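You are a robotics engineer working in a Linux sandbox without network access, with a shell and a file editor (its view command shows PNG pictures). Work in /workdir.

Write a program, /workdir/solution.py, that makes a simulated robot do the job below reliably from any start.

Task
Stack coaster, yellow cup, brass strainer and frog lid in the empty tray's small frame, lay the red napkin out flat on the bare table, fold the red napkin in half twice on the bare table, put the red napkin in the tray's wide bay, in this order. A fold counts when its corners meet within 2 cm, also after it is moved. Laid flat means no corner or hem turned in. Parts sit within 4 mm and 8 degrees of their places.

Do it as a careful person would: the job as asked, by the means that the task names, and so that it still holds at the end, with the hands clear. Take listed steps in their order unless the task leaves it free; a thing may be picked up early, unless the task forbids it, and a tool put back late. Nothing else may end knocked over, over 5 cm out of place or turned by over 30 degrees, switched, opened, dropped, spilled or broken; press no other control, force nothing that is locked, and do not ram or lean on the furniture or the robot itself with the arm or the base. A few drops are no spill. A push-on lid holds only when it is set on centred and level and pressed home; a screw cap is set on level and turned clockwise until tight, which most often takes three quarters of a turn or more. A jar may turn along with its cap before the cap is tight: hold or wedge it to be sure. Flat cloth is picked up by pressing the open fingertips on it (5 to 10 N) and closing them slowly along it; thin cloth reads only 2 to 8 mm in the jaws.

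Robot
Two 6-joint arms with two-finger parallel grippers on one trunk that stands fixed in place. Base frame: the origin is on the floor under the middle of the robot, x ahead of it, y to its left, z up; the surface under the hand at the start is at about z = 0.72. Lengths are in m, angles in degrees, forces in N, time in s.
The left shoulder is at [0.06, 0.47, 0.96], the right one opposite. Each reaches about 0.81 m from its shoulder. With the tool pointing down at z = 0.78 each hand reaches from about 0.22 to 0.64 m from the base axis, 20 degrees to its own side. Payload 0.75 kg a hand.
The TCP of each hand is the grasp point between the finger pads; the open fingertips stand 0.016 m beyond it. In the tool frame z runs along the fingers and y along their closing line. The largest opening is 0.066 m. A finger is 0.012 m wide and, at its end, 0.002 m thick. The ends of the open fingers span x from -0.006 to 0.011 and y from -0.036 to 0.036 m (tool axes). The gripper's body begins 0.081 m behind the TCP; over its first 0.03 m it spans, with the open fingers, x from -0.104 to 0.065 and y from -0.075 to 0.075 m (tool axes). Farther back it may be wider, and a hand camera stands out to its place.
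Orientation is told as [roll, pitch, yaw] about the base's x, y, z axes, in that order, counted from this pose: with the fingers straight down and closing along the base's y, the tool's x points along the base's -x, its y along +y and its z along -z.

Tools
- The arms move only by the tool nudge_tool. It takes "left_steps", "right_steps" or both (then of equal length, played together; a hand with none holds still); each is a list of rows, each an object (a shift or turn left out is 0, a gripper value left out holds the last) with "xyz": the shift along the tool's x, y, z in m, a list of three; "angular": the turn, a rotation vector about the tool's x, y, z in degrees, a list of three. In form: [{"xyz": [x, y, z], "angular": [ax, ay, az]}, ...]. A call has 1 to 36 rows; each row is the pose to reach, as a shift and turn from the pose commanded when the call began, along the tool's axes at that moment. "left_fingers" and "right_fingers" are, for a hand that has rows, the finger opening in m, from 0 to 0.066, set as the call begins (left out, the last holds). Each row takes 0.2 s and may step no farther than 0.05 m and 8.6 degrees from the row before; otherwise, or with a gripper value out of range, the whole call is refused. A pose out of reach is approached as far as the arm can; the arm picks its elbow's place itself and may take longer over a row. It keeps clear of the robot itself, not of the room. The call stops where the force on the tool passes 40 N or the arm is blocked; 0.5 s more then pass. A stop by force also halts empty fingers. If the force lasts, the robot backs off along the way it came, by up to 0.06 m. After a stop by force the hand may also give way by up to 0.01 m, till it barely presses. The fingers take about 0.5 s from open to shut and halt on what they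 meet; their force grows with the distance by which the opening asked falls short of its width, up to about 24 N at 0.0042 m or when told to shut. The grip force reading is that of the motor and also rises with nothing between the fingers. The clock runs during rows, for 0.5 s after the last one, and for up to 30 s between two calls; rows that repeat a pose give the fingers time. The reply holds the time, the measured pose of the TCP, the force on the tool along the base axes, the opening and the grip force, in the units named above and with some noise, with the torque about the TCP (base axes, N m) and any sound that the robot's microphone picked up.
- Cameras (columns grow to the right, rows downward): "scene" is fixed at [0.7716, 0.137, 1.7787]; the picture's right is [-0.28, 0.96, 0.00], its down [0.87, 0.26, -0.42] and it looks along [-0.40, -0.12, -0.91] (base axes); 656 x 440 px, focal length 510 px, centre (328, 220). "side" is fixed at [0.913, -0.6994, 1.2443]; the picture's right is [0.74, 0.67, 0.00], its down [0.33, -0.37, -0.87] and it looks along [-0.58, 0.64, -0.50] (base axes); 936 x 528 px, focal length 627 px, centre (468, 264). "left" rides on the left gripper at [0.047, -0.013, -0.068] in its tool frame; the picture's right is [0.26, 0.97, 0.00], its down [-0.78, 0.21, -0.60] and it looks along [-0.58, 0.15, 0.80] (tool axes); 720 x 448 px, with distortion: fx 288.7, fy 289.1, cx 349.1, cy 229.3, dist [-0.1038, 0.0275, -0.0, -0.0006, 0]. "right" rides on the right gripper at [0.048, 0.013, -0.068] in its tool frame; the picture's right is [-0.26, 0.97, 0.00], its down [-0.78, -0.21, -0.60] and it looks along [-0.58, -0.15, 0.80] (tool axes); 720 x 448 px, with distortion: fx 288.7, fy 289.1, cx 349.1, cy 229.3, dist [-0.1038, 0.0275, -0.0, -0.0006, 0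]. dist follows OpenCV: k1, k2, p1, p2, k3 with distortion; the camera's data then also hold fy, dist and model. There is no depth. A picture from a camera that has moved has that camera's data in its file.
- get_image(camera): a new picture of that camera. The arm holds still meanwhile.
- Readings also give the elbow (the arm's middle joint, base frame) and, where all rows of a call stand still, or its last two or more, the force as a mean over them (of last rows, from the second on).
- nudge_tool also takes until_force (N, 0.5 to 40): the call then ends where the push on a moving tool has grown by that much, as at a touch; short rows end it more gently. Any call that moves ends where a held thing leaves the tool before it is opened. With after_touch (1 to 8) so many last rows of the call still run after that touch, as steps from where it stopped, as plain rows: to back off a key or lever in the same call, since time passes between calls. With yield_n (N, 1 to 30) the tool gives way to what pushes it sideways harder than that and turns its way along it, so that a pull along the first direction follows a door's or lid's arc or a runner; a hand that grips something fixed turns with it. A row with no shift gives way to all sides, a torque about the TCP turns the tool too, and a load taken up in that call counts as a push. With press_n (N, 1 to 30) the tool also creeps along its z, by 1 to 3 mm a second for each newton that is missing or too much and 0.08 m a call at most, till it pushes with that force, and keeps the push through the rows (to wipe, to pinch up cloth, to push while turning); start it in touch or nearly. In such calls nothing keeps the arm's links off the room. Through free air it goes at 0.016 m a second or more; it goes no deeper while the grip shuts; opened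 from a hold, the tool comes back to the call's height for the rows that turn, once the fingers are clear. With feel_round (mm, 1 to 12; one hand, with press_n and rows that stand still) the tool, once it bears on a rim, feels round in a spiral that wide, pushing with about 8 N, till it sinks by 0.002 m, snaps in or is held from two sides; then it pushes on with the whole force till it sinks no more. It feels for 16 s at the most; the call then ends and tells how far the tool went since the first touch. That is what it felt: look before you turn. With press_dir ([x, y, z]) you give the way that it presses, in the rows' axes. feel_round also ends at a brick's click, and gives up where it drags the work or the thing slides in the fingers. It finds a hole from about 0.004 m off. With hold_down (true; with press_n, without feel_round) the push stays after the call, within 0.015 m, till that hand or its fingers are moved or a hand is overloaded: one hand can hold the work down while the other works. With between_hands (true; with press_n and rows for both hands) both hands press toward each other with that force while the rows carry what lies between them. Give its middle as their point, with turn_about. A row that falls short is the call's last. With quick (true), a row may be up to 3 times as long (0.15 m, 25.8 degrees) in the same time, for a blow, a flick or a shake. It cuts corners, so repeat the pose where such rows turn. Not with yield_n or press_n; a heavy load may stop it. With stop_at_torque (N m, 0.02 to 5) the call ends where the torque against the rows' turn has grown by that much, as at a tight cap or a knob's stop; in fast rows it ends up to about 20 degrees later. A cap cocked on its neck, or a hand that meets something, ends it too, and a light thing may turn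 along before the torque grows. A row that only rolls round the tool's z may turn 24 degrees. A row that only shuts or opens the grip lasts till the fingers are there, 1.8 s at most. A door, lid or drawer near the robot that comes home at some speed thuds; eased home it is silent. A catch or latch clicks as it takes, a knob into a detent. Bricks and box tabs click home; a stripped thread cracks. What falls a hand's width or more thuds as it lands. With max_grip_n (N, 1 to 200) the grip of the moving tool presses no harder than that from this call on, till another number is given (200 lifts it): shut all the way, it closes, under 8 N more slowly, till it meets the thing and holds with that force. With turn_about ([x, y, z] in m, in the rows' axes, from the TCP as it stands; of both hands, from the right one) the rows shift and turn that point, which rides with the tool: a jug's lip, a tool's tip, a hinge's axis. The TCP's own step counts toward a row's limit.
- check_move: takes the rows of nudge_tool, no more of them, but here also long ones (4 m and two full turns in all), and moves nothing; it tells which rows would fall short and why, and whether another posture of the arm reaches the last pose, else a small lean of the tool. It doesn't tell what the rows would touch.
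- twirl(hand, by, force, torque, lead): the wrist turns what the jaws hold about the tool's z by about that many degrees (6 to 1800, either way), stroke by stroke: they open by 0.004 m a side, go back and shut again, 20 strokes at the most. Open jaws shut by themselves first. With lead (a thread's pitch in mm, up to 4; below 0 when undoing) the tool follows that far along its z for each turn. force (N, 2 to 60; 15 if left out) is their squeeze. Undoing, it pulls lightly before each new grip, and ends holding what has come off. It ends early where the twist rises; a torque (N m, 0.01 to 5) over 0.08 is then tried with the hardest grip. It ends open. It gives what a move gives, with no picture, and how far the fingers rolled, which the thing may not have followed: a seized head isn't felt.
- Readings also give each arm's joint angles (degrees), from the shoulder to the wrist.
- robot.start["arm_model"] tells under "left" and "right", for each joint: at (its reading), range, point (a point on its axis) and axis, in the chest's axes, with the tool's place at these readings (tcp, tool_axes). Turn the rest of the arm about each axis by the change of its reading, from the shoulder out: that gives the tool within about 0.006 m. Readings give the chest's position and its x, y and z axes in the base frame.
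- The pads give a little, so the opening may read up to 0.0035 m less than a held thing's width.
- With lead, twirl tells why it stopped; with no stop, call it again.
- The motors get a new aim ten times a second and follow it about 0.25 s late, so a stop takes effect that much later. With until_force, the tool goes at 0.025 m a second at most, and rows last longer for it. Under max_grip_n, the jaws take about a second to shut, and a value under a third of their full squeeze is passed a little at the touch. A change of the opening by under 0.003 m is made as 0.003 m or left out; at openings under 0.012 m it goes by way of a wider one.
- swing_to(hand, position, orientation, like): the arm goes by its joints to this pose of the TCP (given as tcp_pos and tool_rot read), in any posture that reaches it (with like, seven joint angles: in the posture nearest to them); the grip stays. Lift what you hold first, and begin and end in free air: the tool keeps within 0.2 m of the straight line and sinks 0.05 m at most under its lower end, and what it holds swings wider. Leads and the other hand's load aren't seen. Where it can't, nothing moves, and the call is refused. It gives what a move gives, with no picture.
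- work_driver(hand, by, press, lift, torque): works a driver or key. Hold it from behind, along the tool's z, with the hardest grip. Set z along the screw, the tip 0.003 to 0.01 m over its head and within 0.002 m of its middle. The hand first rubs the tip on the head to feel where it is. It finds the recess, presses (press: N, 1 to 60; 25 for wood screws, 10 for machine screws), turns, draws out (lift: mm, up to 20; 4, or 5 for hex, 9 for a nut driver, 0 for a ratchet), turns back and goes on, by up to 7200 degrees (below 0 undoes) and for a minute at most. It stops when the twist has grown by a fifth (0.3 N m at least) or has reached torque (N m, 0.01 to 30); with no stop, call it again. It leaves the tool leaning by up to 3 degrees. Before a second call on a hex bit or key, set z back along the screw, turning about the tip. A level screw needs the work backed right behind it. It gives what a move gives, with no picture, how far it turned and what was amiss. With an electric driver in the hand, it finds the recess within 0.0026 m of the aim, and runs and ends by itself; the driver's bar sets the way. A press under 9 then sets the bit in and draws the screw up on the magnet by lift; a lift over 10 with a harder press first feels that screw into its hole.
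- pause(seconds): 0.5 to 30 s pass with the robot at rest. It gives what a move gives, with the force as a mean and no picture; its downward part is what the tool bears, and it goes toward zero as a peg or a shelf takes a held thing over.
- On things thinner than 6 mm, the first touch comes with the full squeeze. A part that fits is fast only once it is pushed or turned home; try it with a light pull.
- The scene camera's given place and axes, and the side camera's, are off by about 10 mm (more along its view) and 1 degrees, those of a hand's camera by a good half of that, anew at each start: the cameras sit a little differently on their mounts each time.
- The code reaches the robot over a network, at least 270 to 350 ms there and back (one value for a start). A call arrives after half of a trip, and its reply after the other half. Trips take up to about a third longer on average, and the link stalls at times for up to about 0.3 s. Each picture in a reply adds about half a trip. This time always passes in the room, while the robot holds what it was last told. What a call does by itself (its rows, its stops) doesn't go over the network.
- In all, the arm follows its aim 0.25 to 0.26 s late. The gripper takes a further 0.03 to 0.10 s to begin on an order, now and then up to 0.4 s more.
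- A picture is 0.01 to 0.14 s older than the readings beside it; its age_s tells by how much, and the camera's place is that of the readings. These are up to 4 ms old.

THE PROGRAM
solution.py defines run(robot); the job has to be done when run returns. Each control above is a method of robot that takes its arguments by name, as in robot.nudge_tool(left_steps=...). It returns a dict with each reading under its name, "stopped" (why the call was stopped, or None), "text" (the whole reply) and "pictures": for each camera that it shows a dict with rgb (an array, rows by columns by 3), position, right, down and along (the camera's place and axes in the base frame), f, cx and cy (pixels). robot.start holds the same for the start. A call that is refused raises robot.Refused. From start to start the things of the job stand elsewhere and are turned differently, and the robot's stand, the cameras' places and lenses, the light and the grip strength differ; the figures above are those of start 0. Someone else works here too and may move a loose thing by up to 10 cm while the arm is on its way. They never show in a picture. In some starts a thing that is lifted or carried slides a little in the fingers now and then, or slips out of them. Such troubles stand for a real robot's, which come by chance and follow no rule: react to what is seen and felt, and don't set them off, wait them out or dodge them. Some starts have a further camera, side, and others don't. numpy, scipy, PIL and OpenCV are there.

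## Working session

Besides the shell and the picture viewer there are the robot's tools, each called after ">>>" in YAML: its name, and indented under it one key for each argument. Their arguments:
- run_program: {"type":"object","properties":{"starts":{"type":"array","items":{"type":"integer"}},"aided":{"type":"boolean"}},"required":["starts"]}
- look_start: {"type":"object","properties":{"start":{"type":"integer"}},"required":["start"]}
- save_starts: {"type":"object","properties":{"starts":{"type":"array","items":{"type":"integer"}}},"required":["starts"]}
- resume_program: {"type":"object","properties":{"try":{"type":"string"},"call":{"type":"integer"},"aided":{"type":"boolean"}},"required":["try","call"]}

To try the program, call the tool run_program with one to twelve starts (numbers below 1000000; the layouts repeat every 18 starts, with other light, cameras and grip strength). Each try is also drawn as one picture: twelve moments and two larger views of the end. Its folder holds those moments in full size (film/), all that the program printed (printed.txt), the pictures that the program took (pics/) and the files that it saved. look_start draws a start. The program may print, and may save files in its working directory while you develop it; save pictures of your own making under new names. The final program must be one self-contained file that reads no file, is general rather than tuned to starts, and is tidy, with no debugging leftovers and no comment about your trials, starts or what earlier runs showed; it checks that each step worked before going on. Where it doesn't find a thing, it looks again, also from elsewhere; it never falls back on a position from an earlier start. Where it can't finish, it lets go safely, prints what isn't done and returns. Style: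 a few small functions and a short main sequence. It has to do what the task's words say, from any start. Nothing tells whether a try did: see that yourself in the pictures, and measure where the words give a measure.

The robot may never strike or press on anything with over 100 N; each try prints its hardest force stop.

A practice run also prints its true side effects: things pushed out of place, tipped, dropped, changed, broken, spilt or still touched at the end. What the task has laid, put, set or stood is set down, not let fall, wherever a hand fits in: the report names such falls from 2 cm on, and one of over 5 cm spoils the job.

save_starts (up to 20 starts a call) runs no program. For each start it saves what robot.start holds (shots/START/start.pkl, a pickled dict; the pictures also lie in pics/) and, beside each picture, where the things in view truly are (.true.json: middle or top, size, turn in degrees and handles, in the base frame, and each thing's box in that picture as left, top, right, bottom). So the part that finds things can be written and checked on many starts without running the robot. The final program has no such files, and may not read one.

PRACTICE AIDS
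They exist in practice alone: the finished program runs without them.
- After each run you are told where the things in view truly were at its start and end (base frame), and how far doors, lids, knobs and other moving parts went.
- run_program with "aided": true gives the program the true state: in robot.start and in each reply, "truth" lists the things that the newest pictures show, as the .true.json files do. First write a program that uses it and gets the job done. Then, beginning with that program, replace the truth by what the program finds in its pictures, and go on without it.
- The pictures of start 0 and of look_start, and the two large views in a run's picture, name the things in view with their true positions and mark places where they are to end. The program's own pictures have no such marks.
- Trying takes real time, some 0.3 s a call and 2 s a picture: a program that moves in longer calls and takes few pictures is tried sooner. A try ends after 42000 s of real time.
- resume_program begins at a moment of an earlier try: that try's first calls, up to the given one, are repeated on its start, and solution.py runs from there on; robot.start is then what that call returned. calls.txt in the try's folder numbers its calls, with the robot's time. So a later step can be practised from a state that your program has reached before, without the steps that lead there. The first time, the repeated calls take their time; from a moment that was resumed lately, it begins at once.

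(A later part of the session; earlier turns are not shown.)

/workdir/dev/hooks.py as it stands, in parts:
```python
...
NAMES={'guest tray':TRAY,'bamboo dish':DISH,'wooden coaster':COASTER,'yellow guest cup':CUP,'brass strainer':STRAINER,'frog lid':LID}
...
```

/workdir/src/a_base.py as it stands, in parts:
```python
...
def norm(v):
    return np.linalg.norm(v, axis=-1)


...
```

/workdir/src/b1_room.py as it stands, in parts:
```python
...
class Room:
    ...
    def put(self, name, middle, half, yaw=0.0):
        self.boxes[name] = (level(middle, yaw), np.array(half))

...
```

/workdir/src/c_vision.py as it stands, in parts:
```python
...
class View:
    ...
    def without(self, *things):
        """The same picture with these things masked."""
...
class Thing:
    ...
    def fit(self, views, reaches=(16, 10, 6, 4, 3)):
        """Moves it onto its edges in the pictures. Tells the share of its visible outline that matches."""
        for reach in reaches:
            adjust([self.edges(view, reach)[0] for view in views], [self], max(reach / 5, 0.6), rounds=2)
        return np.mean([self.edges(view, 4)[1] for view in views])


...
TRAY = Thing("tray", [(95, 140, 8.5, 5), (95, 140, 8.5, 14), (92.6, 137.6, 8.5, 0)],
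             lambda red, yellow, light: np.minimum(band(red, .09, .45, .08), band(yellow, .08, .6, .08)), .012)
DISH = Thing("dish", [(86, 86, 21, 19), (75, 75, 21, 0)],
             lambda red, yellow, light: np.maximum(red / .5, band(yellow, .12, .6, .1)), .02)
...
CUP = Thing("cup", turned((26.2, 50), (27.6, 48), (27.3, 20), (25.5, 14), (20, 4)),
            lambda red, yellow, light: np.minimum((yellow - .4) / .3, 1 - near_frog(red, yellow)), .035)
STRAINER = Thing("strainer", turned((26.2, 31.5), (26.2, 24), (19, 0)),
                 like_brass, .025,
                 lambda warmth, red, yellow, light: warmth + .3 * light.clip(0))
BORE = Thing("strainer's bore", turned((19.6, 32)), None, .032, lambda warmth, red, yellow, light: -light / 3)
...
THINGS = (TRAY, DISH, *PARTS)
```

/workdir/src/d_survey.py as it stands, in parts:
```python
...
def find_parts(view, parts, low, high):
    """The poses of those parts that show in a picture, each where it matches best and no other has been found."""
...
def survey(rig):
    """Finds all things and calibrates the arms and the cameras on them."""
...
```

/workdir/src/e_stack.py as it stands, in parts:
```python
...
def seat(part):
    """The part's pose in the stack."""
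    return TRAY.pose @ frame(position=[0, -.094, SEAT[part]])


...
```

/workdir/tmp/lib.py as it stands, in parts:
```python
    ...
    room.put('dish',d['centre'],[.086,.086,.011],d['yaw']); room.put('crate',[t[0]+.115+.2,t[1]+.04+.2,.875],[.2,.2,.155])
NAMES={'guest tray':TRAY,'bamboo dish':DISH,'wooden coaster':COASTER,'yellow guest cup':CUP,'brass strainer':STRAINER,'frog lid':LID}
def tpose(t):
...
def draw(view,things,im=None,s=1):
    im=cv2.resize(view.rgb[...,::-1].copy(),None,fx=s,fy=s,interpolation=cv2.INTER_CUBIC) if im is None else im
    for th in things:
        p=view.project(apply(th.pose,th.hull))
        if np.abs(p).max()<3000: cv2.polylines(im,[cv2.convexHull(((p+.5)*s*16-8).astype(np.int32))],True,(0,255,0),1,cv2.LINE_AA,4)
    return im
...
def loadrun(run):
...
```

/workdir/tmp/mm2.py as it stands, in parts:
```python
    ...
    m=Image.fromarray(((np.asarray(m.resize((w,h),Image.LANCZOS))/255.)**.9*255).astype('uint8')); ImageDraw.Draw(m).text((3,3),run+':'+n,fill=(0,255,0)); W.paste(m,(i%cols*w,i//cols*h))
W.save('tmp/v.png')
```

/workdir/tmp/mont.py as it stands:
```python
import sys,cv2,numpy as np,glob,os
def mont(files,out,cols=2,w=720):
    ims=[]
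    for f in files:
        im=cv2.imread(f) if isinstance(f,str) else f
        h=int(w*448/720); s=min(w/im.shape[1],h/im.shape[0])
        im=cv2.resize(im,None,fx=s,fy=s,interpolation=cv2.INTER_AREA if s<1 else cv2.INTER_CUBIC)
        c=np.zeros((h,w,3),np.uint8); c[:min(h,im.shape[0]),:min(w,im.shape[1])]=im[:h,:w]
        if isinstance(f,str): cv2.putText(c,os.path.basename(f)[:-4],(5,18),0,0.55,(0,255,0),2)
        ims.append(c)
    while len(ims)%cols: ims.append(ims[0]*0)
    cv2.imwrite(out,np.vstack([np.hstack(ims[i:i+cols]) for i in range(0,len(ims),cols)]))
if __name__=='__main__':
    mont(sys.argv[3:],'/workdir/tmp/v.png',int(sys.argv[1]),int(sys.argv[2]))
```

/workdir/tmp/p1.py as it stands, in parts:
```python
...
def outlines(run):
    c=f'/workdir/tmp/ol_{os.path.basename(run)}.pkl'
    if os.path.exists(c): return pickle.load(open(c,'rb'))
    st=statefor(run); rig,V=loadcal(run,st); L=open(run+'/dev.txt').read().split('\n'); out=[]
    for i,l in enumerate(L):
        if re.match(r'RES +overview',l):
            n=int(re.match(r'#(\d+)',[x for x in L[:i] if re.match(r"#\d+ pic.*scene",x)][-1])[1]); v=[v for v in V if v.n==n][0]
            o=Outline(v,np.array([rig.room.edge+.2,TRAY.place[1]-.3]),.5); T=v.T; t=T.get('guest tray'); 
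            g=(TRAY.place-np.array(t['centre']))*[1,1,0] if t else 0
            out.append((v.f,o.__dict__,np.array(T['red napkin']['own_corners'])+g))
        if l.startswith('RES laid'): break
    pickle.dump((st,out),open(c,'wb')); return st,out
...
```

```bash
cd /workdir; grep -v 'miss\|ease' runs/221_start236/dev.txt | cut -c1-170 | sed -n '75,95p'; grep -v 'miss\|ease' runs/221_start234/dev.txt | cut -c1-150 | sed -n '85,135p'
```

```text
#74 pic {'camera': 'left'}
#75 t=153.8 rt=175 2 {} l:[0.4815, 0.2744, 0.8063][3.6, -40.2, -70.2] F[1.7, 0.0, 2.5] w0.0532  
#76 pic {'camera': 'left'}
#77 t=155.6 rt=177 2 {} l:[0.4811, 0.2738, 0.7965][3.8, -40.9, -70.5] F[1.8, -0.7, 2.0] w0.0532  
#78 t=157.0 rt=179 3 {} l:[0.4813, 0.2745, 0.7887][4.1, -41.5, -70.7] F[1.1, -0.1, 3.7] w0.0532  
#79 t=158.2 rt=180 1 {'left_fingers': 0.0612} l:[0.4798, 0.2752, 0.7869][3.7, -41.1, -70.5] F[-3.2, -0.6, 3.2] w0.0612  ['left_mean force: [-1.82, 0.34, 3.31]', 'right_me
#80 t=159.7 rt=181 3 {} l:[0.48, 0.2746, 0.8061][3.4, -41.2, -70.4] F[3.7, -2.0, -5.9] w0.0612  
#81 t=160.9 rt=182 2 {'left_fingers': 0.066} l:[0.4814, 0.2758, 0.8381][4.1, -41.2, -70.6] F[-0.9, -0.9, -5.8] w0.066  
#82 t=164.6 rt=184 14 {} l:[0.4837, 0.2867, 0.8766][0.5, 1.5, -72.4] F[-7.8, 3.6, 0.1] w0.066  
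#83 pic {'camera': 'left'}
#84 t=169.6 rt=188 18 {} l:[0.4737, 0.2741, 0.8761][2.4, 0.3, 7.0] F[3.7, -2.0, -3.6] w0.066  
#85 pic {'camera': 'left'}
#86 t=174.0 rt=192 14 {'left_fingers': 0.066} l:[0.4677, 0.0823, 0.856][2.5, -14.5, -46.9] F[0.2, 0.4, 3.6] w0.066  
#87 pic {'camera': 'left'}
#88 t=179.8 rt=196 22 {'left_fingers': 0.066} l:[0.1585, 0.2221, 0.988][2.5, 0.1, -72.5] F[3.0, -6.7, 0.4] w0.066  
#89 pic {'camera': 'scene'}
#90 t=186.1 rt=201 22 {'left_fingers': 0.066} l:[0.4488, 0.0831, 0.8441][1.7, -12.6, -48.1] F[-5.1, 4.2, 1.8] w0.066  
#91 pic {'camera': 'left'}
#92 t=192.0 rt=205 22 {'left_fingers': 0.066} l:[0.1585, 0.2219, 0.9904][2.7, -0.6, -73.0] F[2.5, -7.0, 0.9] w0.066  
#93 pic {'camera': 'scene'}
#94 t=198.2 rt=211 22 {'left_fingers': 0.066} l:[0.4488, 0.0827, 0.8452][1.7, -12.6, -47.7] F[-2.7, 2.0, 2.4] w0.066  
#84 t=154.2 rt=173 1 {'left_fingers': 0.0612} l:[0.3877, 0.2281, 0.7865][-2.2, -14.6, -52.3] F[-0.8, -0.2, 3.3] w0.0612  ['left_mean force: [0.12, 0.2
#85 t=155.7 rt=174 3 {} l:[0.389, 0.2268, 0.8058][-2.3, -15.1, -52.4] F[-0.1, -0.3, -6.4] w0.0612  
#86 t=156.9 rt=175 2 {'left_fingers': 0.066} l:[0.3887, 0.2264, 0.8359][-2.2, -15.0, -52.4] F[1.7, -0.5, -5.5] w0.0659  
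#87 t=159.9 rt=176 10 {} l:[0.3853, 0.2336, 0.877][-2.0, -1.4, -78.8] F[-6.0, 3.3, 0.5] w0.0659  
#88 pic {'camera': 'left'}
#89 t=166.5 rt=181 26 {} l:[0.3748, 0.2232, 0.8739][-1.0, 2.2, 0.8] F[-1.6, 1.0, 1.7] w0.0659  
#90 pic {'camera': 'left'}
#91 t=170.3 rt=185 10 {'left_fingers': 0.066} l:[0.3692, 0.2392, 0.8859][-2.3, -4.8, -32.9] F[7.0, -5.5, -1.3] w0.0659  
#92 pic {'camera': 'left'}
#93 t=172.5 rt=187 4 {'left_fingers': 0.066} l:[0.3883, 0.2246, 0.8421][-1.8, -4.4, -33.4] F[-5.8, 4.7, 1.9] w0.0659  
#94 pic {'camera': 'left'}
#95 t=174.4 rt=189 3 {} l:[0.3883, 0.228, 0.811][-2.1, -4.6, -33.0] F[1.2, -0.9, 3.1] w0.0659  
#96 t=175.9 rt=190 3 {} l:[0.3878, 0.228, 0.7898][-1.5, -4.0, -32.8] F[-1.5, 1.6, 2.4] w0.0659  
#97 t=176.9 rt=190 1 {} l:[0.393, 0.2249, 0.7911][-2.0, -4.6, -32.9] F[-5.1, 2.9, 3.0] w0.0659  
#98 t=178.0 rt=191 1 {} l:[0.3883, 0.2272, 0.789][-2.0, -4.3, -32.9] F[7.3, -4.7, -4.6] w0.0659  
#99 t=179.1 rt=192 1 {} l:[0.3911, 0.2262, 0.7878][-1.5, -4.7, -32.8] F[-4.9, 3.1, 2.7] w0.0659  
#100 t=180.8 rt=193 1 {'max_grip_n': 22, 'left_fingers': 0.0} l:[0.3914, 0.2257, 0.7871][-1.6, -4.7, -32.6] F[-4.6, 2.1, 3.5] w0.0533  ['left_mean for
#101 t=182.2 rt=195 3 {} l:[0.3911, 0.2263, 0.8099][-1.5, -4.5, -32.6] F[0.2, 0.2, -6.8] w0.0533  
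#102 t=183.7 rt=196 3 {} l:[0.3903, 0.2234, 0.8132][-1.5, -4.8, -33.2] F[2.3, -1.4, -5.9] w0.0533  
#103 t=184.8 rt=198 1 {} l:[0.3894, 0.2211, 0.8199][-2.2, -5.2, -33.8] F[3.6, -2.7, -5.4] w0.0533  
#104 pic {'camera': 'left'}
#105 t=186.5 rt=200 2 {} l:[0.3886, 0.2258, 0.8045][-2.3, -4.6, -32.9] F[1.0, -0.1, 3.0] w0.0533  
#106 pic {'camera': 'left'}
#107 t=188.3 rt=203 2 {} l:[0.3905, 0.2233, 0.7951][-2.3, -6.6, -32.9] F[1.1, -0.5, 3.2] w0.0533  
#108 t=189.9 rt=204 3 {} l:[0.3916, 0.2228, 0.7899][-2.0, -7.3, -32.9] F[-1.3, 1.9, 9.5] w0.0533  
#109 t=190.9 rt=206 1 {} l:[0.3896, 0.2229, 0.7932][-1.9, -6.8, -33.2] F[0.3, -0.2, -6.9] w0.0533  
#110 t=192.2 rt=207 2 {} l:[0.3917, 0.2226, 0.7899][-2.0, -6.9, -33.1] F[-5.2, 4.6, 5.1] w0.0533  
#111 t=193.2 rt=208 1 {} l:[0.3914, 0.2228, 0.795][-2.2, -6.8, -33.1] F[0.3, -1.1, -6.6] w0.0533  
#112 t=194.3 rt=209 1 {} l:[0.3893, 0.2247, 0.7949][-1.9, -6.0, -33.1] F[4.5, -2.8, -5.8] w0.0533  
#113 t=195.3 rt=210 1 {} l:[0.3894, 0.223, 0.7939][-2.2, -6.8, -32.9] F[1.0, -0.2, 0.5] w0.0533  
#114 t=196.4 rt=212 1 {} l:[0.3924, 0.2223, 0.7951][-2.1, -6.4, -33.0] F[-5.6, 3.7, 0.7] w0.0533  
#115 t=197.4 rt=213 1 {} l:[0.3894, 0.2245, 0.7926][-2.1, -6.5, -33.1] F[7.4, -5.6, -5.7] w0.0533  
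#116 t=198.6 rt=214 2 {} l:[0.3908, 0.2232, 0.7899][-2.1, -6.8, -33.1] F[-4.5, 4.3, 3.5] w0.0533  
#117 t=199.9 rt=215 1 {'left_fingers': 0.0613} l:[0.3916, 0.2224, 0.7901][-2.1, -6.9, -33.1] F[-3.5, 3.4, 2.8] w0.0615  ['left_mean force: [-4.76, 3.5
#118 t=201.4 rt=217 3 {} l:[0.3907, 0.2217, 0.8075][-2.0, -6.8, -33.0] F[1.0, 0.2, -6.6] w0.0615  
#119 t=202.6 rt=218 2 {'left_fingers': 0.066} l:[0.3905, 0.2204, 0.837][-2.2, -6.8, -33.5] F[0.2, -0.4, -5.2] w0.0659  
#120 t=206.3 rt=220 14 {} l:[0.3861, 0.2347, 0.877][-2.1, -1.2, -78.4] F[0.6, -0.5, -5.8] w0.0659  
#121 pic {'camera': 'left'}
#122 t=211.2 rt=224 18 {} l:[0.3748, 0.224, 0.8769][-1.6, 1.4, 0.8] F[4.0, -3.1, -2.8] w0.0659  
#123 pic {'camera': 'left'}
#124 t=215.0 rt=228 10 {'left_fingers': 0.066} l:[0.3693, 0.24, 0.8846][-2.2, -4.3, -32.7] F[5.0, -4.1, -1.2] w0.0659  
#125 pic {'camera': 'left'}
#126 t=217.2 rt=230 4 {'left_fingers': 0.066} l:[0.3901, 0.2294, 0.8418][-2.1, -4.7, -32.7] F[-5.5, 4.1, 1.4] w0.0659  
#127 pic {'camera': 'left'}
#128 t=219.1 rt=232 3 {} l:[0.3899, 0.2281, 0.8114][-2.0, -4.3, -32.9] F[0.0, -0.4, 2.1] w0.0659  
#129 t=220.6 rt=233 3 {} l:[0.3901, 0.2293, 0.7914][-1.4, -4.2, -32.8] F[1.4, 0.1, 3.7] w0.0659  
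#130 t=221.8 rt=234 2 {} l:[0.3901, 0.2277, 0.7859][-1.8, -4.4, -32.4] F[1.2, -0.7, 3.1] w0.0659  
#131 t=223.5 rt=235 1 {'max_grip_n': 22, 'left_fingers': 0.0} l:[0.3897, 0.2278, 0.7854][-2.0, -4.5, -32.2] F[2.3, -2.1, 3.1] w0.0533  ['left_mean for
#132 t=224.9 rt=237 3 {} l:[0.391, 0.2282, 0.8096][-2.2, -4.3, -32.4] F[1.9, -0.7, -7.6] w0.0533  
#133 t=226.4 rt=238 3 {} l:[0.387, 0.2247, 0.8109][-2.1, -4.4, -33.3] F[7.7, -5.1, -5.4] w0.0533  
#134 t=227.4 rt=239 1 {} l:[0.3895, 0.2251, 0.8165][-1.9, -4.6, -33.5] F[1.1, -1.4, -7.2] w0.0533  
```

```bash
cd /workdir; cat > tmp/rs.py <<'EOF'
from lib import *
def resurvey(run):
    rig,V,T=loadrun(run); it=iter(V)
    rig.look=lambda arm=None: next(it); rig.travel=lambda *a,**k: True
    survey(rig); return rig,V,T
EOF
cat > tmp/s1.py <<'EOF'
from rs import *
rig,V,T=resurvey('runs/221_start236')
print(STRAINER.place, T.get('brass strainer'))
N={v.n:v for v in V}
ims=[]
def st(v):
    b=STRAINER.pose; STRAINER.put(b,STRAINER.LYING/6); im=draw(v,[STRAINER],s=1); r=STRAINER.fit([v]); print(v.n,r,b[:3,3],STRAINER.place); ims.append(draw(v,[STRAINER],im))
st(N[87])
for a,b in ((89,91),(93,95)):
    v=N[a]; p=find_parts(v,[STRAINER],DISH.place - [.25, .1, 0], TRAY.place + [.38, .2, 0]); STRAINER.put(p[STRAINER]); print('spot',STRAINER.place,STRAINER.fit([v]),STRAINER.place); ims.append(draw(v,[STRAINER])); st(N[b])
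cv2.imwrite('tmp/v.png',np.hstack([ims[0],ims[2]]))
EOF
python3 tmp/s1.py
```

```text
[0.502 0.053 0.72 ] {'name': 'brass strainer', 'centre': [0.491, 0.064, 0.736], 'size': [0.052, 0.052, 0.032], 'yaw': -88.0, 'tilt': 0, 'foot_top_z': [0.72, 0.752]}
87 0.20833333333333334 [0.502 0.053 0.72 ] [0.501 0.053 0.72 ]
spot [0.496 0.057 0.72 ] 0.3958333333333333 [0.489 0.049 0.72 ]
91 0.14583333333333334 [0.489 0.049 0.72 ] [0.49  0.054 0.72 ]
spot [0.496 0.057 0.72 ] 0.3958333333333333 [0.489 0.049 0.72 ]
95 0.16666666666666666 [0.489 0.049 0.72 ] [0.49  0.055 0.72 ]
```

View /workdir/tmp/v.png

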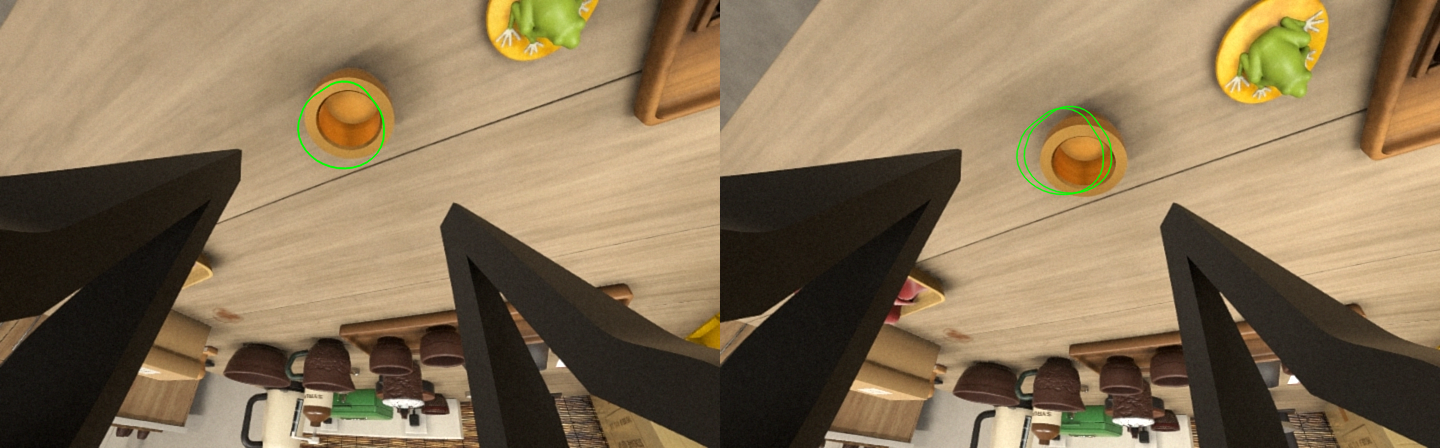

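```bash
cd /workdir; cat > tmp/s2.py <<'EOF'
from rs import *
import re
run='runs/'+sys.argv[1].replace('_','_start')
rig,V,T=resurvey(run)
for th,n in zip(THINGS,NAMES): print(th.name, ((th.place-np.array(V[0].T[n]['centre']))*1000)[:2].round(1) if n in V[0].T else None,end='; ')
print()
L=[l for l in open(run+'/dev.txt') if l.startswith('#')]
for v in V:
    if v.n<40 or v.n>int(sys.argv[2]): continue
    prev=[l for l in L if int(l.split()[0][1:])<v.n and ' t=' in l][-1]
    w=re.findall(r'w(0\.\d+)',prev)
    t=np.array(v.T['guest tray']['centre'])+[0,-.094,0]
    print(v.n,v.mount.side[0],w,[(n[:1]+n.split()[-1][:2],((np.array(v.T[n]['centre'])-t)*1000)[:2].round(0).tolist(),round((v.T[n]['foot_top_z'][0]-.72)*1000),v.T[n]['tilt']) for n in list(NAMES)[2:] if norm((np.array(v.T[n]['centre'])-t)[:2])<.04 or n=='brass strainer'])
EOF
python3 tmp/s2.py 221_234 400 | cut -c1-150 | grep -v "0.05[0-9]*'" | head -90
```

```text
tray [-3.   5.7]; dish [ 0.  -0.7]; coaster [-1.3  6. ]; cup [-1.2  4.7]; strainer [-2.9  4.2]; lid [-3.3  3.1]; 
61 l ['0.0659'] [('wco', [1.0, 2.0], 6, 0), ('bst', [41.0, -100.0], 0, 0)]
63 l ['0.0659'] [('wco', [1.0, 2.0], 6, 0), ('bst', [41.0, -100.0], 0, 0)]
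65 l ['0.0659'] [('wco', [1.0, 2.0], 6, 0), ('bst', [41.0, -100.0], 0, 0)]
67 l ['0.0659'] [('wco', [1.0, 2.0], 6, 0), ('bst', [41.0, -100.0], 0, 0)]
88 l ['0.0659'] [('wco', [1.0, 2.0], 6, 0), ('ycu', [0.0, 1.0], 20, 0), ('bst', [41.0, -100.0], 0, 0)]
90 l ['0.0659'] [('wco', [1.0, 2.0], 6, 0), ('ycu', [0.0, 1.0], 20, 0), ('bst', [41.0, -100.0], 0, 0)]
92 l ['0.0659'] [('wco', [1.0, 2.0], 6, 0), ('ycu', [0.0, 1.0], 20, 0), ('bst', [41.0, -100.0], 0, 0)]
94 l ['0.0659'] [('wco', [1.0, 2.0], 6, 0), ('ycu', [0.0, 1.0], 20, 0), ('bst', [41.0, -100.0], 0, 0)]
121 l ['0.0659'] [('wco', [1.0, 2.0], 6, 0), ('ycu', [1.0, 2.0], 20, 0), ('bst', [41.0, -100.0], 0, 0)]
123 l ['0.0659'] [('wco', [1.0, 2.0], 6, 0), ('ycu', [1.0, 2.0], 20, 0), ('bst', [41.0, -100.0], 0, 0)]
125 l ['0.0659'] [('wco', [1.0, 2.0], 6, 0), ('ycu', [1.0, 2.0], 20, 0), ('bst', [41.0, -100.0], 0, 0)]
127 l ['0.0659'] [('wco', [1.0, 2.0], 6, 0), ('ycu', [1.0, 2.0], 20, 0), ('bst', [41.0, -100.0], 0, 0)]
158 l ['0.0659'] [('wco', [1.0, 2.0], 6, 0), ('ycu', [1.0, -1.0], 18, 7), ('bst', [41.0, -101.0], 0, 0)]
160 l ['0.0659'] [('wco', [1.0, 2.0], 6, 0), ('ycu', [1.0, -1.0], 18, 7), ('bst', [41.0, -101.0], 0, 0)]
162 l ['0.0659'] [('wco', [1.0, 2.0], 6, 0), ('ycu', [1.0, -1.0], 18, 7), ('bst', [41.0, -101.0], 0, 0)]
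164 l ['0.0659'] [('wco', [1.0, 2.0], 6, 0), ('ycu', [1.0, -1.0], 18, 7), ('bst', [41.0, -101.0], 0, 0)]
189 l ['0.0658'] [('wco', [0.0, 1.0], 6, 0), ('ycu', [0.0, 0.0], 20, 0), ('bst', [41.0, -101.0], 0, 0)]
191 l ['0.0658'] [('wco', [0.0, 1.0], 6, 0), ('ycu', [0.0, 0.0], 20, 0), ('bst', [41.0, -101.0], 0, 0)]
193 l ['0.0658'] [('wco', [0.0, 1.0], 6, 0), ('ycu', [0.0, 0.0], 20, 0), ('bst', [41.0, -101.0], 0, 0)]
195 l ['0.0658'] [('wco', [0.0, 1.0], 6, 0), ('ycu', [0.0, 0.0], 20, 0), ('bst', [41.0, -101.0], 0, 0)]
226 l ['0.0659'] [('wco', [1.0, 0.0], 6, 0), ('ycu', [1.0, -1.0], 20, 0), ('bst', [41.0, -101.0], 0, 0)]
228 l ['0.0659'] [('wco', [1.0, 0.0], 6, 0), ('ycu', [1.0, -1.0], 20, 0), ('bst', [41.0, -101.0], 0, 0)]
230 l ['0.0659'] [('wco', [1.0, 0.0], 6, 0), ('ycu', [1.0, -1.0], 20, 0), ('bst', [41.0, -101.0], 0, 0)]
232 l ['0.0659'] [('wco', [1.0, 0.0], 6, 0), ('ycu', [1.0, -1.0], 20, 0), ('bst', [41.0, -101.0], 0, 0)]
260 l ['0.0659'] [('wco', [0.0, -1.0], 6, 0), ('ycu', [0.0, -2.0], 20, 0), ('bst', [41.0, -101.0], 0, 0)]
262 l ['0.0659'] [('wco', [0.0, -1.0], 6, 0), ('ycu', [0.0, -2.0], 20, 0), ('bst', [41.0, -101.0], 0, 0)]
264 l ['0.0659'] [('wco', [0.0, -1.0], 6, 0), ('ycu', [0.0, -2.0], 20, 0), ('bst', [41.0, -101.0], 0, 0)]
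266 l ['0.0659'] [('wco', [0.0, -1.0], 6, 0), ('ycu', [0.0, -2.0], 20, 0), ('bst', [41.0, -101.0], 0, 0)]
283 l ['0.0659'] [('wco', [0.0, -1.0], 6, 0), ('ycu', [1.0, -1.0], 20, 0), ('bst', [41.0, -101.0], 0, 0)]
285 l ['0.0659'] [('wco', [0.0, -1.0], 6, 0), ('ycu', [1.0, -1.0], 20, 0), ('bst', [41.0, -101.0], 0, 0)]
287 l ['0.0659'] [('wco', [0.0, -1.0], 6, 0), ('ycu', [1.0, -1.0], 20, 0), ('bst', [41.0, -101.0], 0, 0)]
289 l ['0.0659'] [('wco', [0.0, -1.0], 6, 0), ('ycu', [1.0, -1.0], 20, 0), ('bst', [41.0, -101.0], 0, 0)]
308 l ['0.0659'] [('wco', [0.0, -1.0], 6, 0), ('ycu', [0.0, -1.0], 20, 0), ('bst', [41.0, -101.0], 0, 0)]
310 l ['0.0659'] [('wco', [0.0, -1.0], 6, 0), ('ycu', [0.0, -1.0], 20, 0), ('bst', [41.0, -101.0], 0, 0)]
312 l ['0.0659'] [('wco', [0.0, -1.0], 6, 0), ('ycu', [0.0, -1.0], 20, 0), ('bst', [41.0, -101.0], 0, 0)]
314 l ['0.0659'] [('wco', [0.0, -1.0], 6, 0), ('ycu', [0.0, -1.0], 20, 0), ('bst', [41.0, -101.0], 0, 0)]
321 s ['0.0659'] [('wco', [0.0, -1.0], 6, 0), ('ycu', [0.0, -1.0], 20, 0), ('bst', [43.0, -100.0], 0, 0)]
323 l ['0.0659'] [('wco', [0.0, -1.0], 6, 0), ('ycu', [0.0, -1.0], 20, 0), ('bst', [43.0, -100.0], 0, 0)]
325 l ['0.0659'] [('wco', [0.0, -1.0], 6, 0), ('ycu', [0.0, -1.0], 20, 0), ('bst', [43.0, -100.0], 0, 0)]
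334 s ['0.0659'] [('wco', [0.0, -1.0], 6, 0), ('ycu', [0.0, -1.0], 20, 0), ('bst', [43.0, -100.0], 0, 0)]
336 l ['0.0659'] [('wco', [0.0, -1.0], 6, 0), ('ycu', [0.0, -1.0], 20, 0), ('bst', [43.0, -100.0], 0, 0)]
338 l ['0.0659'] [('wco', [0.0, -1.0], 6, 0), ('ycu', [0.0, -1.0], 20, 0), ('bst', [43.0, -100.0], 0, 0)]
340 s ['0.0659'] [('wco', [0.0, -1.0], 6, 0), ('ycu', [0.0, -1.0], 20, 0), ('bst', [43.0, -100.0], 0, 0)]
342 l ['0.0659'] [('wco', [0.0, -1.0], 6, 0), ('ycu', [0.0, -1.0], 20, 0), ('bst', [43.0, -100.0], 0, 0)]
344 l ['0.0659'] [('wco', [0.0, -1.0], 6, 0), ('ycu', [0.0, -1.0], 20, 0), ('bst', [43.0, -100.0], 0, 0)]
346 s ['0.0659'] [('wco', [0.0, -1.0], 6, 0), ('ycu', [0.0, -1.0], 20, 0), ('bst', [43.0, -100.0], 0, 0)]
348 l ['0.0659'] [('wco', [0.0, -1.0], 6, 0), ('ycu', [0.0, -1.0], 20, 0), ('bst', [43.0, -100.0], 0, 0)]
350 l ['0.0659'] [('wco', [0.0, -1.0], 6, 0), ('ycu', [0.0, -1.0], 20, 0), ('bst', [43.0, -100.0], 0, 0)]
352 s ['0.0659'] [('wco', [0.0, -1.0], 6, 0), ('ycu', [0.0, -1.0], 20, 0), ('bst', [43.0, -100.0], 0, 0)]
354 l ['0.0659'] [('wco', [0.0, -1.0], 6, 0), ('ycu', [0.0, -1.0], 20, 0), ('bst', [43.0, -100.0], 0, 0)]
356 l ['0.0659'] [('wco', [0.0, -1.0], 6, 0), ('ycu', [0.0, -1.0], 20, 0), ('bst', [43.0, -100.0], 0, 0)]
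358 s ['0.0659'] [('wco', [0.0, -1.0], 6, 0), ('ycu', [0.0, -1.0], 20, 0), ('bst', [43.0, -100.0], 0, 0)]
360 l ['0.0659'] [('wco', [0.0, -1.0], 6, 0), ('ycu', [0.0, -1.0], 20, 0), ('bst', [43.0, -100.0], 0, 0)]
362 l ['0.0659'] [('wco', [0.0, -1.0], 6, 0), ('ycu', [0.0, -1.0], 20, 0), ('bst', [43.0, -100.0], 0, 0)]
364 s ['0.0659'] [('wco', [0.0, -1.0], 6, 0), ('ycu', [0.0, -1.0], 20, 0), ('bst', [43.0, -100.0], 0, 0)]
366 l ['0.0659'] [('wco', [0.0, -1.0], 6, 0), ('ycu', [0.0, -1.0], 20, 0), ('bst', [43.0, -100.0], 0, 0)]
368 l ['0.0659'] [('wco', [0.0, -1.0], 6, 0), ('ycu', [0.0, -1.0], 20, 0), ('bst', [43.0, -100.0], 0, 0)]
370 s ['0.0659'] [('wco', [0.0, -1.0], 6, 0), ('ycu', [0.0, -1.0], 20, 0), ('bst', [43.0, -100.0], 0, 0)]
```

```bash
cd /workdir; python3 tmp/s2.py 221_250 400 | cut -c1-150 | tail -32
```

```text
78 l ['0.0659'] [('wco', [-1.0, -1.0], 6, 0), ('ycu', [0.0, -2.0], 20, 0), ('bst', [126.0, -118.0], 0, 0)]
80 l ['0.0659'] [('wco', [-1.0, -1.0], 6, 0), ('ycu', [0.0, -2.0], 20, 0), ('bst', [126.0, -118.0], 0, 0)]
82 l ['0.0659'] [('wco', [-1.0, -1.0], 6, 0), ('ycu', [0.0, -2.0], 20, 0), ('bst', [126.0, -118.0], 0, 0)]
84 l ['0.0659'] [('wco', [-1.0, -1.0], 6, 0), ('ycu', [0.0, -2.0], 20, 0), ('bst', [126.0, -118.0], 0, 0)]
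92 l ['0.0535'] [('wco', [-1.0, -2.0], 6, 0), ('ycu', [-2.0, -1.0], 49, 0), ('bst', [126.0, -118.0], 0, 0)]
94 l ['0.0535'] [('wco', [-1.0, -2.0], 6, 0), ('ycu', [-2.0, -1.0], 37, 1), ('bst', [126.0, -118.0], 0, 0)]
101 l ['0.0656'] [('wco', [-1.0, -2.0], 6, 0), ('ycu', [-1.0, -1.0], 20, 0), ('bst', [126.0, -118.0], 0, 0)]
103 l ['0.0656'] [('wco', [-1.0, -2.0], 6, 0), ('ycu', [-1.0, -1.0], 20, 0), ('bst', [126.0, -118.0], 0, 0)]
105 l ['0.0656'] [('wco', [-1.0, -2.0], 6, 0), ('ycu', [-1.0, -1.0], 20, 0), ('bst', [126.0, -118.0], 0, 0)]
107 l ['0.0656'] [('wco', [-1.0, -2.0], 6, 0), ('ycu', [-1.0, -1.0], 20, 0), ('bst', [126.0, -118.0], 0, 0)]
116 s ['0.0659'] [('wco', [-1.0, -2.0], 6, 0), ('ycu', [-1.0, -1.0], 20, 0), ('bst', [-1.0, -158.0], -4, 148)]
118 l ['0.0659'] [('wco', [-1.0, -2.0], 6, 0), ('ycu', [-1.0, -1.0], 20, 0), ('bst', [-1.0, -158.0], -4, 148)]
120 l ['0.0659'] [('wco', [-1.0, -2.0], 6, 0), ('ycu', [-1.0, -1.0], 20, 0), ('bst', [-1.0, -158.0], -4, 148)]
122 s ['0.0659'] [('wco', [-1.0, -2.0], 6, 0), ('ycu', [-1.0, -1.0], 20, 0), ('bst', [-1.0, -158.0], -4, 148)]
124 l ['0.0659'] [('wco', [-1.0, -2.0], 6, 0), ('ycu', [-1.0, -1.0], 20, 0), ('bst', [-1.0, -158.0], -4, 148)]
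126 l ['0.0659'] [('wco', [-1.0, -2.0], 6, 0), ('ycu', [-1.0, -1.0], 20, 0), ('bst', [-1.0, -158.0], -4, 148)]
134 s ['0.0659'] [('wco', [-1.0, -2.0], 6, 0), ('ycu', [-1.0, -1.0], 20, 0), ('bst', [3.0, -161.0], -2, 166)]
136 l ['0.0659'] [('wco', [-1.0, -2.0], 6, 0), ('ycu', [-1.0, -1.0], 20, 0), ('bst', [3.0, -161.0], -2, 166)]
138 l ['0.0659'] [('wco', [-1.0, -2.0], 6, 0), ('ycu', [-1.0, -1.0], 20, 0), ('bst', [35.0, -221.0], 0, 180)]
140 s ['0.0659'] [('wco', [-1.0, -2.0], 6, 0), ('ycu', [-1.0, -1.0], 20, 0), ('bst', [35.0, -221.0], 0, 180)]
142 l ['0.0659'] [('wco', [-1.0, -2.0], 6, 0), ('ycu', [-1.0, -1.0], 20, 0), ('bst', [35.0, -221.0], 0, 180)]
144 l ['0.0659'] [('wco', [-1.0, -2.0], 6, 0), ('ycu', [-1.0, -1.0], 20, 0), ('bst', [35.0, -221.0], 0, 180)]
151 s ['0.0656'] [('wco', [-1.0, -2.0], 6, 0), ('ycu', [-1.0, -1.0], 20, 0), ('bst', [35.0, -221.0], 0, 180)]
153 l ['0.0656'] [('wco', [-1.0, -2.0], 6, 0), ('ycu', [-1.0, -1.0], 20, 0), ('bst', [35.0, -221.0], 0, 180)]
155 l ['0.0656'] [('wco', [-1.0, -2.0], 6, 0), ('ycu', [-1.0, -1.0], 20, 0), ('bst', [35.0, -221.0], 0, 180)]
162 s ['0.0659'] [('wco', [-1.0, -2.0], 6, 0), ('ycu', [-1.0, -1.0], 20, 0), ('bst', [35.0, -221.0], 0, 180)]
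164 l ['0.0659'] [('wco', [-1.0, -2.0], 6, 0), ('ycu', [-1.0, -1.0], 20, 0), ('bst', [35.0, -221.0], 0, 180)]
166 l ['0.0659'] [('wco', [-1.0, -2.0], 6, 0), ('ycu', [-1.0, -1.0], 20, 0), ('bst', [35.0, -221.0], 0, 180)]
168 s ['0.0659'] [('wco', [-1.0, -2.0], 6, 0), ('ycu', [-1.0, -1.0], 20, 0), ('bst', [35.0, -221.0], 0, 180)]
170 l ['0.0659'] [('wco', [-1.0, -2.0], 6, 0), ('ycu', [-1.0, -1.0], 20, 0), ('bst', [35.0, -221.0], 0, 180)]
172 l ['0.0659'] [('wco', [-1.0, -2.0], 6, 0), ('ycu', [-1.0, -1.0], 20, 0), ('bst', [35.0, -221.0], 0, 180)]
181 s ['0.0659'] [('wco', [-1.0, -2.0], 6, 0), ('ycu', [-1.0, -1.0], 20, 0), ('bst', [52.0, -213.0], 0, 180)]
```

```bash
cd /workdir; awk '/^#311 /,/^#337 /' runs/221_start234/dev.txt | cut -c1-210; echo; awk '/^#104 /,/^#117 /' runs/221_start250/dev.txt | cut -c1-250
```

```text
#311 t=474.7 rt=474 14 {'left_fingers': 0.066} l:[0.4106, 0.1388, 0.8585][-2.2, -4.5, -40.6] F[-1.6, 1.5, 1.1] w0.0659  
   miss l [-1.  -0.9  0.1]
#312 pic {'camera': 'left'}
   ease 0.0 ['hd-43 t5>-43']
#313 t=476.9 rt=477 4 {'left_fingers': 0.066} l:[0.4301, 0.1237, 0.8064][-2.0, -4.3, -39.8] F[-7.0, 6.0, 3.3] w0.0659  
   miss l [ 1.2 -0.8  1.2]
#314 pic {'camera': 'left'}
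#315 t=478.6 rt=479 2 {} l:[0.4302, 0.1261, 0.7847][-2.2, -4.4, -39.9] F[0.0, -0.5, 3.6] w0.0659  
   miss l [ 1.2  0.7 -0.6]
#316 t=480.1 rt=480 3 {} l:[0.4286, 0.1262, 0.7665][-2.1, -4.4, -40.3] F[-0.2, -0.9, 2.2] w0.0659  
   miss l [-0.5  0.6  1.2]
#317 t=481.3 rt=480 2 {} l:[0.4293, 0.1249, 0.7603][-2.0, -4.6, -39.8] F[-6.7, 6.0, 2.5] w0.0659  
   miss l [ 0.2 -0.8 -0. ]
#318 t=482.9 rt=482 1 {'max_grip_n': 22, 'left_fingers': 0.0} l:[0.4297, 0.1245, 0.7602][-2.0, -4.7, -39.8] F[-3.6, 4.3, 2.5] w0.0498  ['left_mean force: [-5.09, 4.79, 2.7]', 'right_mean force: [0.13, 0.38, -0.
#319 t=485.2 rt=484 3 {} l:[0.4286, 0.1258, 0.7822][-1.9, -4.3, -39.8] F[-3.1, 2.0, -0.8] w0.0202 stopped in row 3 (left hand): the held thing left the tool; the commanded pose is now the measured one ['stopped
   miss l [-1.   1.7 -3. ]
   ease 0.0 ['hd-70 t0>0']
#320 t=490.1 rt=487 20 {'left_fingers': 0.066} l:[0.1622, 0.2161, 0.9894][-1.7, -0.3, -67.8] F[3.1, -6.3, 0.8] w0.0659  
   miss l [0.  3.3 3.1]
#321 pic {'camera': 'scene'}
   ease 0.0 ['hd-43 t5>-43']
#322 t=495.6 rt=491 18 {'left_fingers': 0.066} l:[0.4087, 0.1409, 0.8509][-2.9, -3.0, -40.1] F[-3.8, 2.7, 2.5] w0.0659  
   miss l [-5.   1.3 -7.7]
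#323 pic {'camera': 'left'}
   ease 0.0 ['hd-43 t5>-43']
#324 t=497.8 rt=494 4 {'left_fingers': 0.066} l:[0.434, 0.1225, 0.8071][-2.1, -4.9, -39.9] F[-6.4, 6.3, 2.7] w0.0659  
   miss l [ 3.1 -2.9  1.9]
#325 pic {'camera': 'left'}
#326 t=499.5 rt=495 2 {} l:[0.4303, 0.1263, 0.7858][-2.0, -4.4, -39.9] F[0.0, -1.7, 3.0] w0.0659  
   miss l [-0.4  0.6  0.5]
#327 t=501.0 rt=496 3 {} l:[0.4306, 0.1262, 0.7659][-2.0, -4.4, -39.9] F[0.6, -1.6, 2.8] w0.0659  
   miss l [-0.2  0.2  0.6]
#328 t=502.2 rt=497 2 {} l:[0.4302, 0.1261, 0.76][-2.0, -4.4, -39.9] F[1.1, -1.1, 3.4] w0.0659  
   miss l [-0.6  0.1 -0.3]
#329 t=503.9 rt=498 1 {'max_grip_n': 22, 'left_fingers': 0.0} l:[0.4295, 0.126, 0.7586][-2.3, -4.3, -40.0] F[-1.4, 0.9, 5.6] w0.0498  ['left_mean force: [-0.31, 0.52, 4.53]', 'right_mean force: [-0.13, 0.39, -0
#330 t=505.4 rt=500 3 {} l:[0.4303, 0.126, 0.7816][-2.3, -4.4, -40.0] F[1.1, -2.4, -6.5] w0.0505  
   miss l [ 0.9  0.3 -1.9]
   ease 0.0 ['hd-37 t5>-39']
   ease 0.0 ['hd-37 t5>-39']
   ease 0.0 ['hd-37 t5>-39']
   ease 0.0 ['hd-37 t5>-39']
   ease 0.0 ['hd-37 t5>-39']
   ease 0.0 ['hd-37 t5>-39']
#331 t=508.8 rt=503 10 {} l:[0.4143, 0.1592, 0.8469][-2.5, -3.9, -37.7] F[-2.9, 2.1, 0.1] w0.0008 stopped in row 6 (left hand): the held thing left the tool; the commanded pose is now the measured one ['stopped
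   miss l [ 26.7 -66.   -2.9]
#332 t=510.2 rt=504 1 {'left_fingers': 0.066} l:[0.414, 0.1594, 0.847][-2.5, -3.8, -37.8] F[-1.9, 2.1, -0.6] w0.0659  ['left_mean force: [-3.02, 2.44, -0.48]', 'right_mean force: [-0.02, 0.11, -0.14]']
   ease 0.0 ['hd-70 t0>0']
#333 t=514.7 rt=507 18 {'left_fingers': 0.066} l:[0.1612, 0.2134, 0.981][-2.3, 0.9, -68.0] F[1.8, -6.2, -0.7] w0.0659  
   miss l [-1.3  0.8 -5.5]
#334 pic {'camera': 'scene'}
   ease 0.0 ['hd-54 t5>-54']
#335 t=518.2 rt=510 8 {'left_fingers': 0.066} l:[0.2945, 0.1475, 0.8563][-2.3, -3.6, -50.4] F[-3.0, 2.1, 2.3] w0.0659  
   miss l [-2.5  2.2 -2.5]
#336 pic {'camera': 'left'}
   ease 0.0 ['hd-54 t5>-54']
#337 t=520.4 rt=512 4 {'left_fingers': 0.066} l:[0.3149, 0.1243, 0.8075][-1.7, -4.7, -50.9] F[-4.4, 5.4, 2.7] w0.0659  

#104 t=199.8 rt=214 10 {'left_fingers': 0.066} l:[0.4348, 0.0808, 0.8507][3.2, -8.4, -46.1] F[-5.5, 4.6, 2.3] w0.0656  
   miss l [-3.4  2.2 -5.2]
#105 pic {'camera': 'left'}
   ease 0.0 ['hd-46 t10>-46']
#106 t=202.0 rt=217 4 {'left_fingers': 0.066} l:[0.4645, 0.0512, 0.8088][3.1, -9.9, -45.9] F[-5.1, 5.4, 1.2] w0.0656  
   miss l [ 3.6 -3.8  3.9]
#107 pic {'camera': 'left'}
#108 t=203.9 rt=219 2 {} l:[0.4603, 0.0555, 0.7856][2.9, -9.6, -46.1] F[2.0, -3.2, 2.8] w0.0656  
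   miss l [-0.1  0.4  0.6]
#109 t=205.3 rt=220 3 {} l:[0.4599, 0.0556, 0.7639][2.9, -9.1, -45.9] F[-8.2, 8.7, 3.1] w0.0656  
   miss l [-0.4  0.7 -1.1]
#110 t=206.3 rt=220 1 {} l:[0.4614, 0.0549, 0.7604][3.0, -9.5, -46.3] F[2.2, -2.1, 2.8] w0.0656  
   miss l [ 1.3 -0.   0.4]
#111 t=208.2 rt=222 1 {'max_grip_n': 22, 'left_fingers': 0.0} l:[0.4613, 0.0548, 0.7594][3.0, -9.7, -46.4] F[-0.2, -0.9, 4.7] w0.051  ['left_mean force: [1.39, -1.54, 5.32]', 'right_mean force: [-0.12, -0.03, 0.04]']
#112 t=209.6 rt=224 3 {} l:[0.4605, 0.057, 0.7782][3.2, -9.1, -46.4] F[-0.2, 0.6, -5.6] w0.051  
   miss l [-1.2  2.1 -6.3]
   ease 0.0 ['hd-47 t10>-46']
   ease 0.0 ['hd-47 t10>-46']
   ease 0.0 ['hd-47 t10>-46']
   ease 0.0 ['hd-47 t10>-46']
   ease 0.0 ['hd-47 t10>-46']
   ease 0.0 ['hd-47 t10>-46']
#113 t=212.9 rt=227 15 {} l:[0.3617, 0.0854, 0.8283][2.7, -10.2, -47.3] F[-1.0, 1.3, -1.2] w0.0 stopped in row 10 (left hand): the held thing left the tool; the commanded pose is now the measured one ['stopped in row 10 (left hand): the held thing le
   miss l [ 26.9 -86.1 -23.5]
#114 t=214.4 rt=228 1 {'left_fingers': 0.066} l:[0.3617, 0.0856, 0.8284][2.7, -10.1, -47.3] F[-3.3, 4.2, -1.7] w0.0659  ['left_mean force: [-2.82, 3.96, -0.5]', 'right_mean force: [0.14, 0.1, 0.1]']
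   ease 0.0 ['hd-70 t0>0']
#115 t=219.2 rt=232 19 {'left_fingers': 0.066} l:[0.1603, 0.2213, 0.9831][3.8, 0.7, -69.4] F[2.4, -7.4, -0.3] w0.0659  
   miss l [-1.3  1.1 -3.9]
#116 pic {'camera': 'scene'}
   ease 0.0 ['hd1 t5>1']
#117 t=224.7 rt=236 18 {'left_fingers': 0.066} l:[0.3047, 0.015, 0.8496][3.3, -7.0, 0.8] F[-5.4, 10.6, 0.6] w0.0659  
```

```bash
cd /workdir; cat > tmp/s3.py <<'EOF'
from rs import *
run='runs/'+sys.argv[1].replace('_','_start')
rig,V,T=resurvey(run); N={v.n:v for v in V}
part=eval(sys.argv[2]); ims=[]
for a in map(int,sys.argv[3:]):
    views=[N[a],N[a+2]]
    TRAY.put(TRAY.pose, TRAY.LYING / 4); part.put(seat(part))
    TRAY.fit([view.without(part) for view in views])
    shape, sway = BORE if part is STRAINER else part, .12 if part is CUP else .005
    shape.put(seat(part), np.array([.003, .003, .001, sway, sway, .03]))
    print(a,shape.fit(views, (8, 5, 4, 3)),shape.error*1000)
    ims+=[draw(v,[shape,TRAY]) for v in views]
cv2.imwrite('tmp/v.png',np.hstack(ims[:2]))
EOF
python3 tmp/s3.py 221_234 CUP 88 121 158 189 226 260 283 308
```

```text
88 0.6354166666666667 [ -0.849   1.164   0.739 -24.355  11.88    0.   ]
121 0.65625 [  1.944   3.958  -0.802  79.812 -92.473   0.   ]
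158 0.7395833333333333 [  2.28   -0.956  -0.482  -7.52  -87.365   0.   ]
189 0.6041666666666666 [ -0.093   0.937   0.666  -5.395 -18.7     0.   ]
226 0.53125 [  1.005   0.3    -0.643 -10.471 -32.563   0.   ]
260 0.5729166666666666 [ -1.062  -0.879  -0.512 -26.868  -1.497   0.   ]
283 0.53125 [  0.072  -0.282  -1.057 -21.601  -1.567   0.   ]
308 0.71875 [-1.167  0.001  1.344 -6.088  9.581  0.   ]
```

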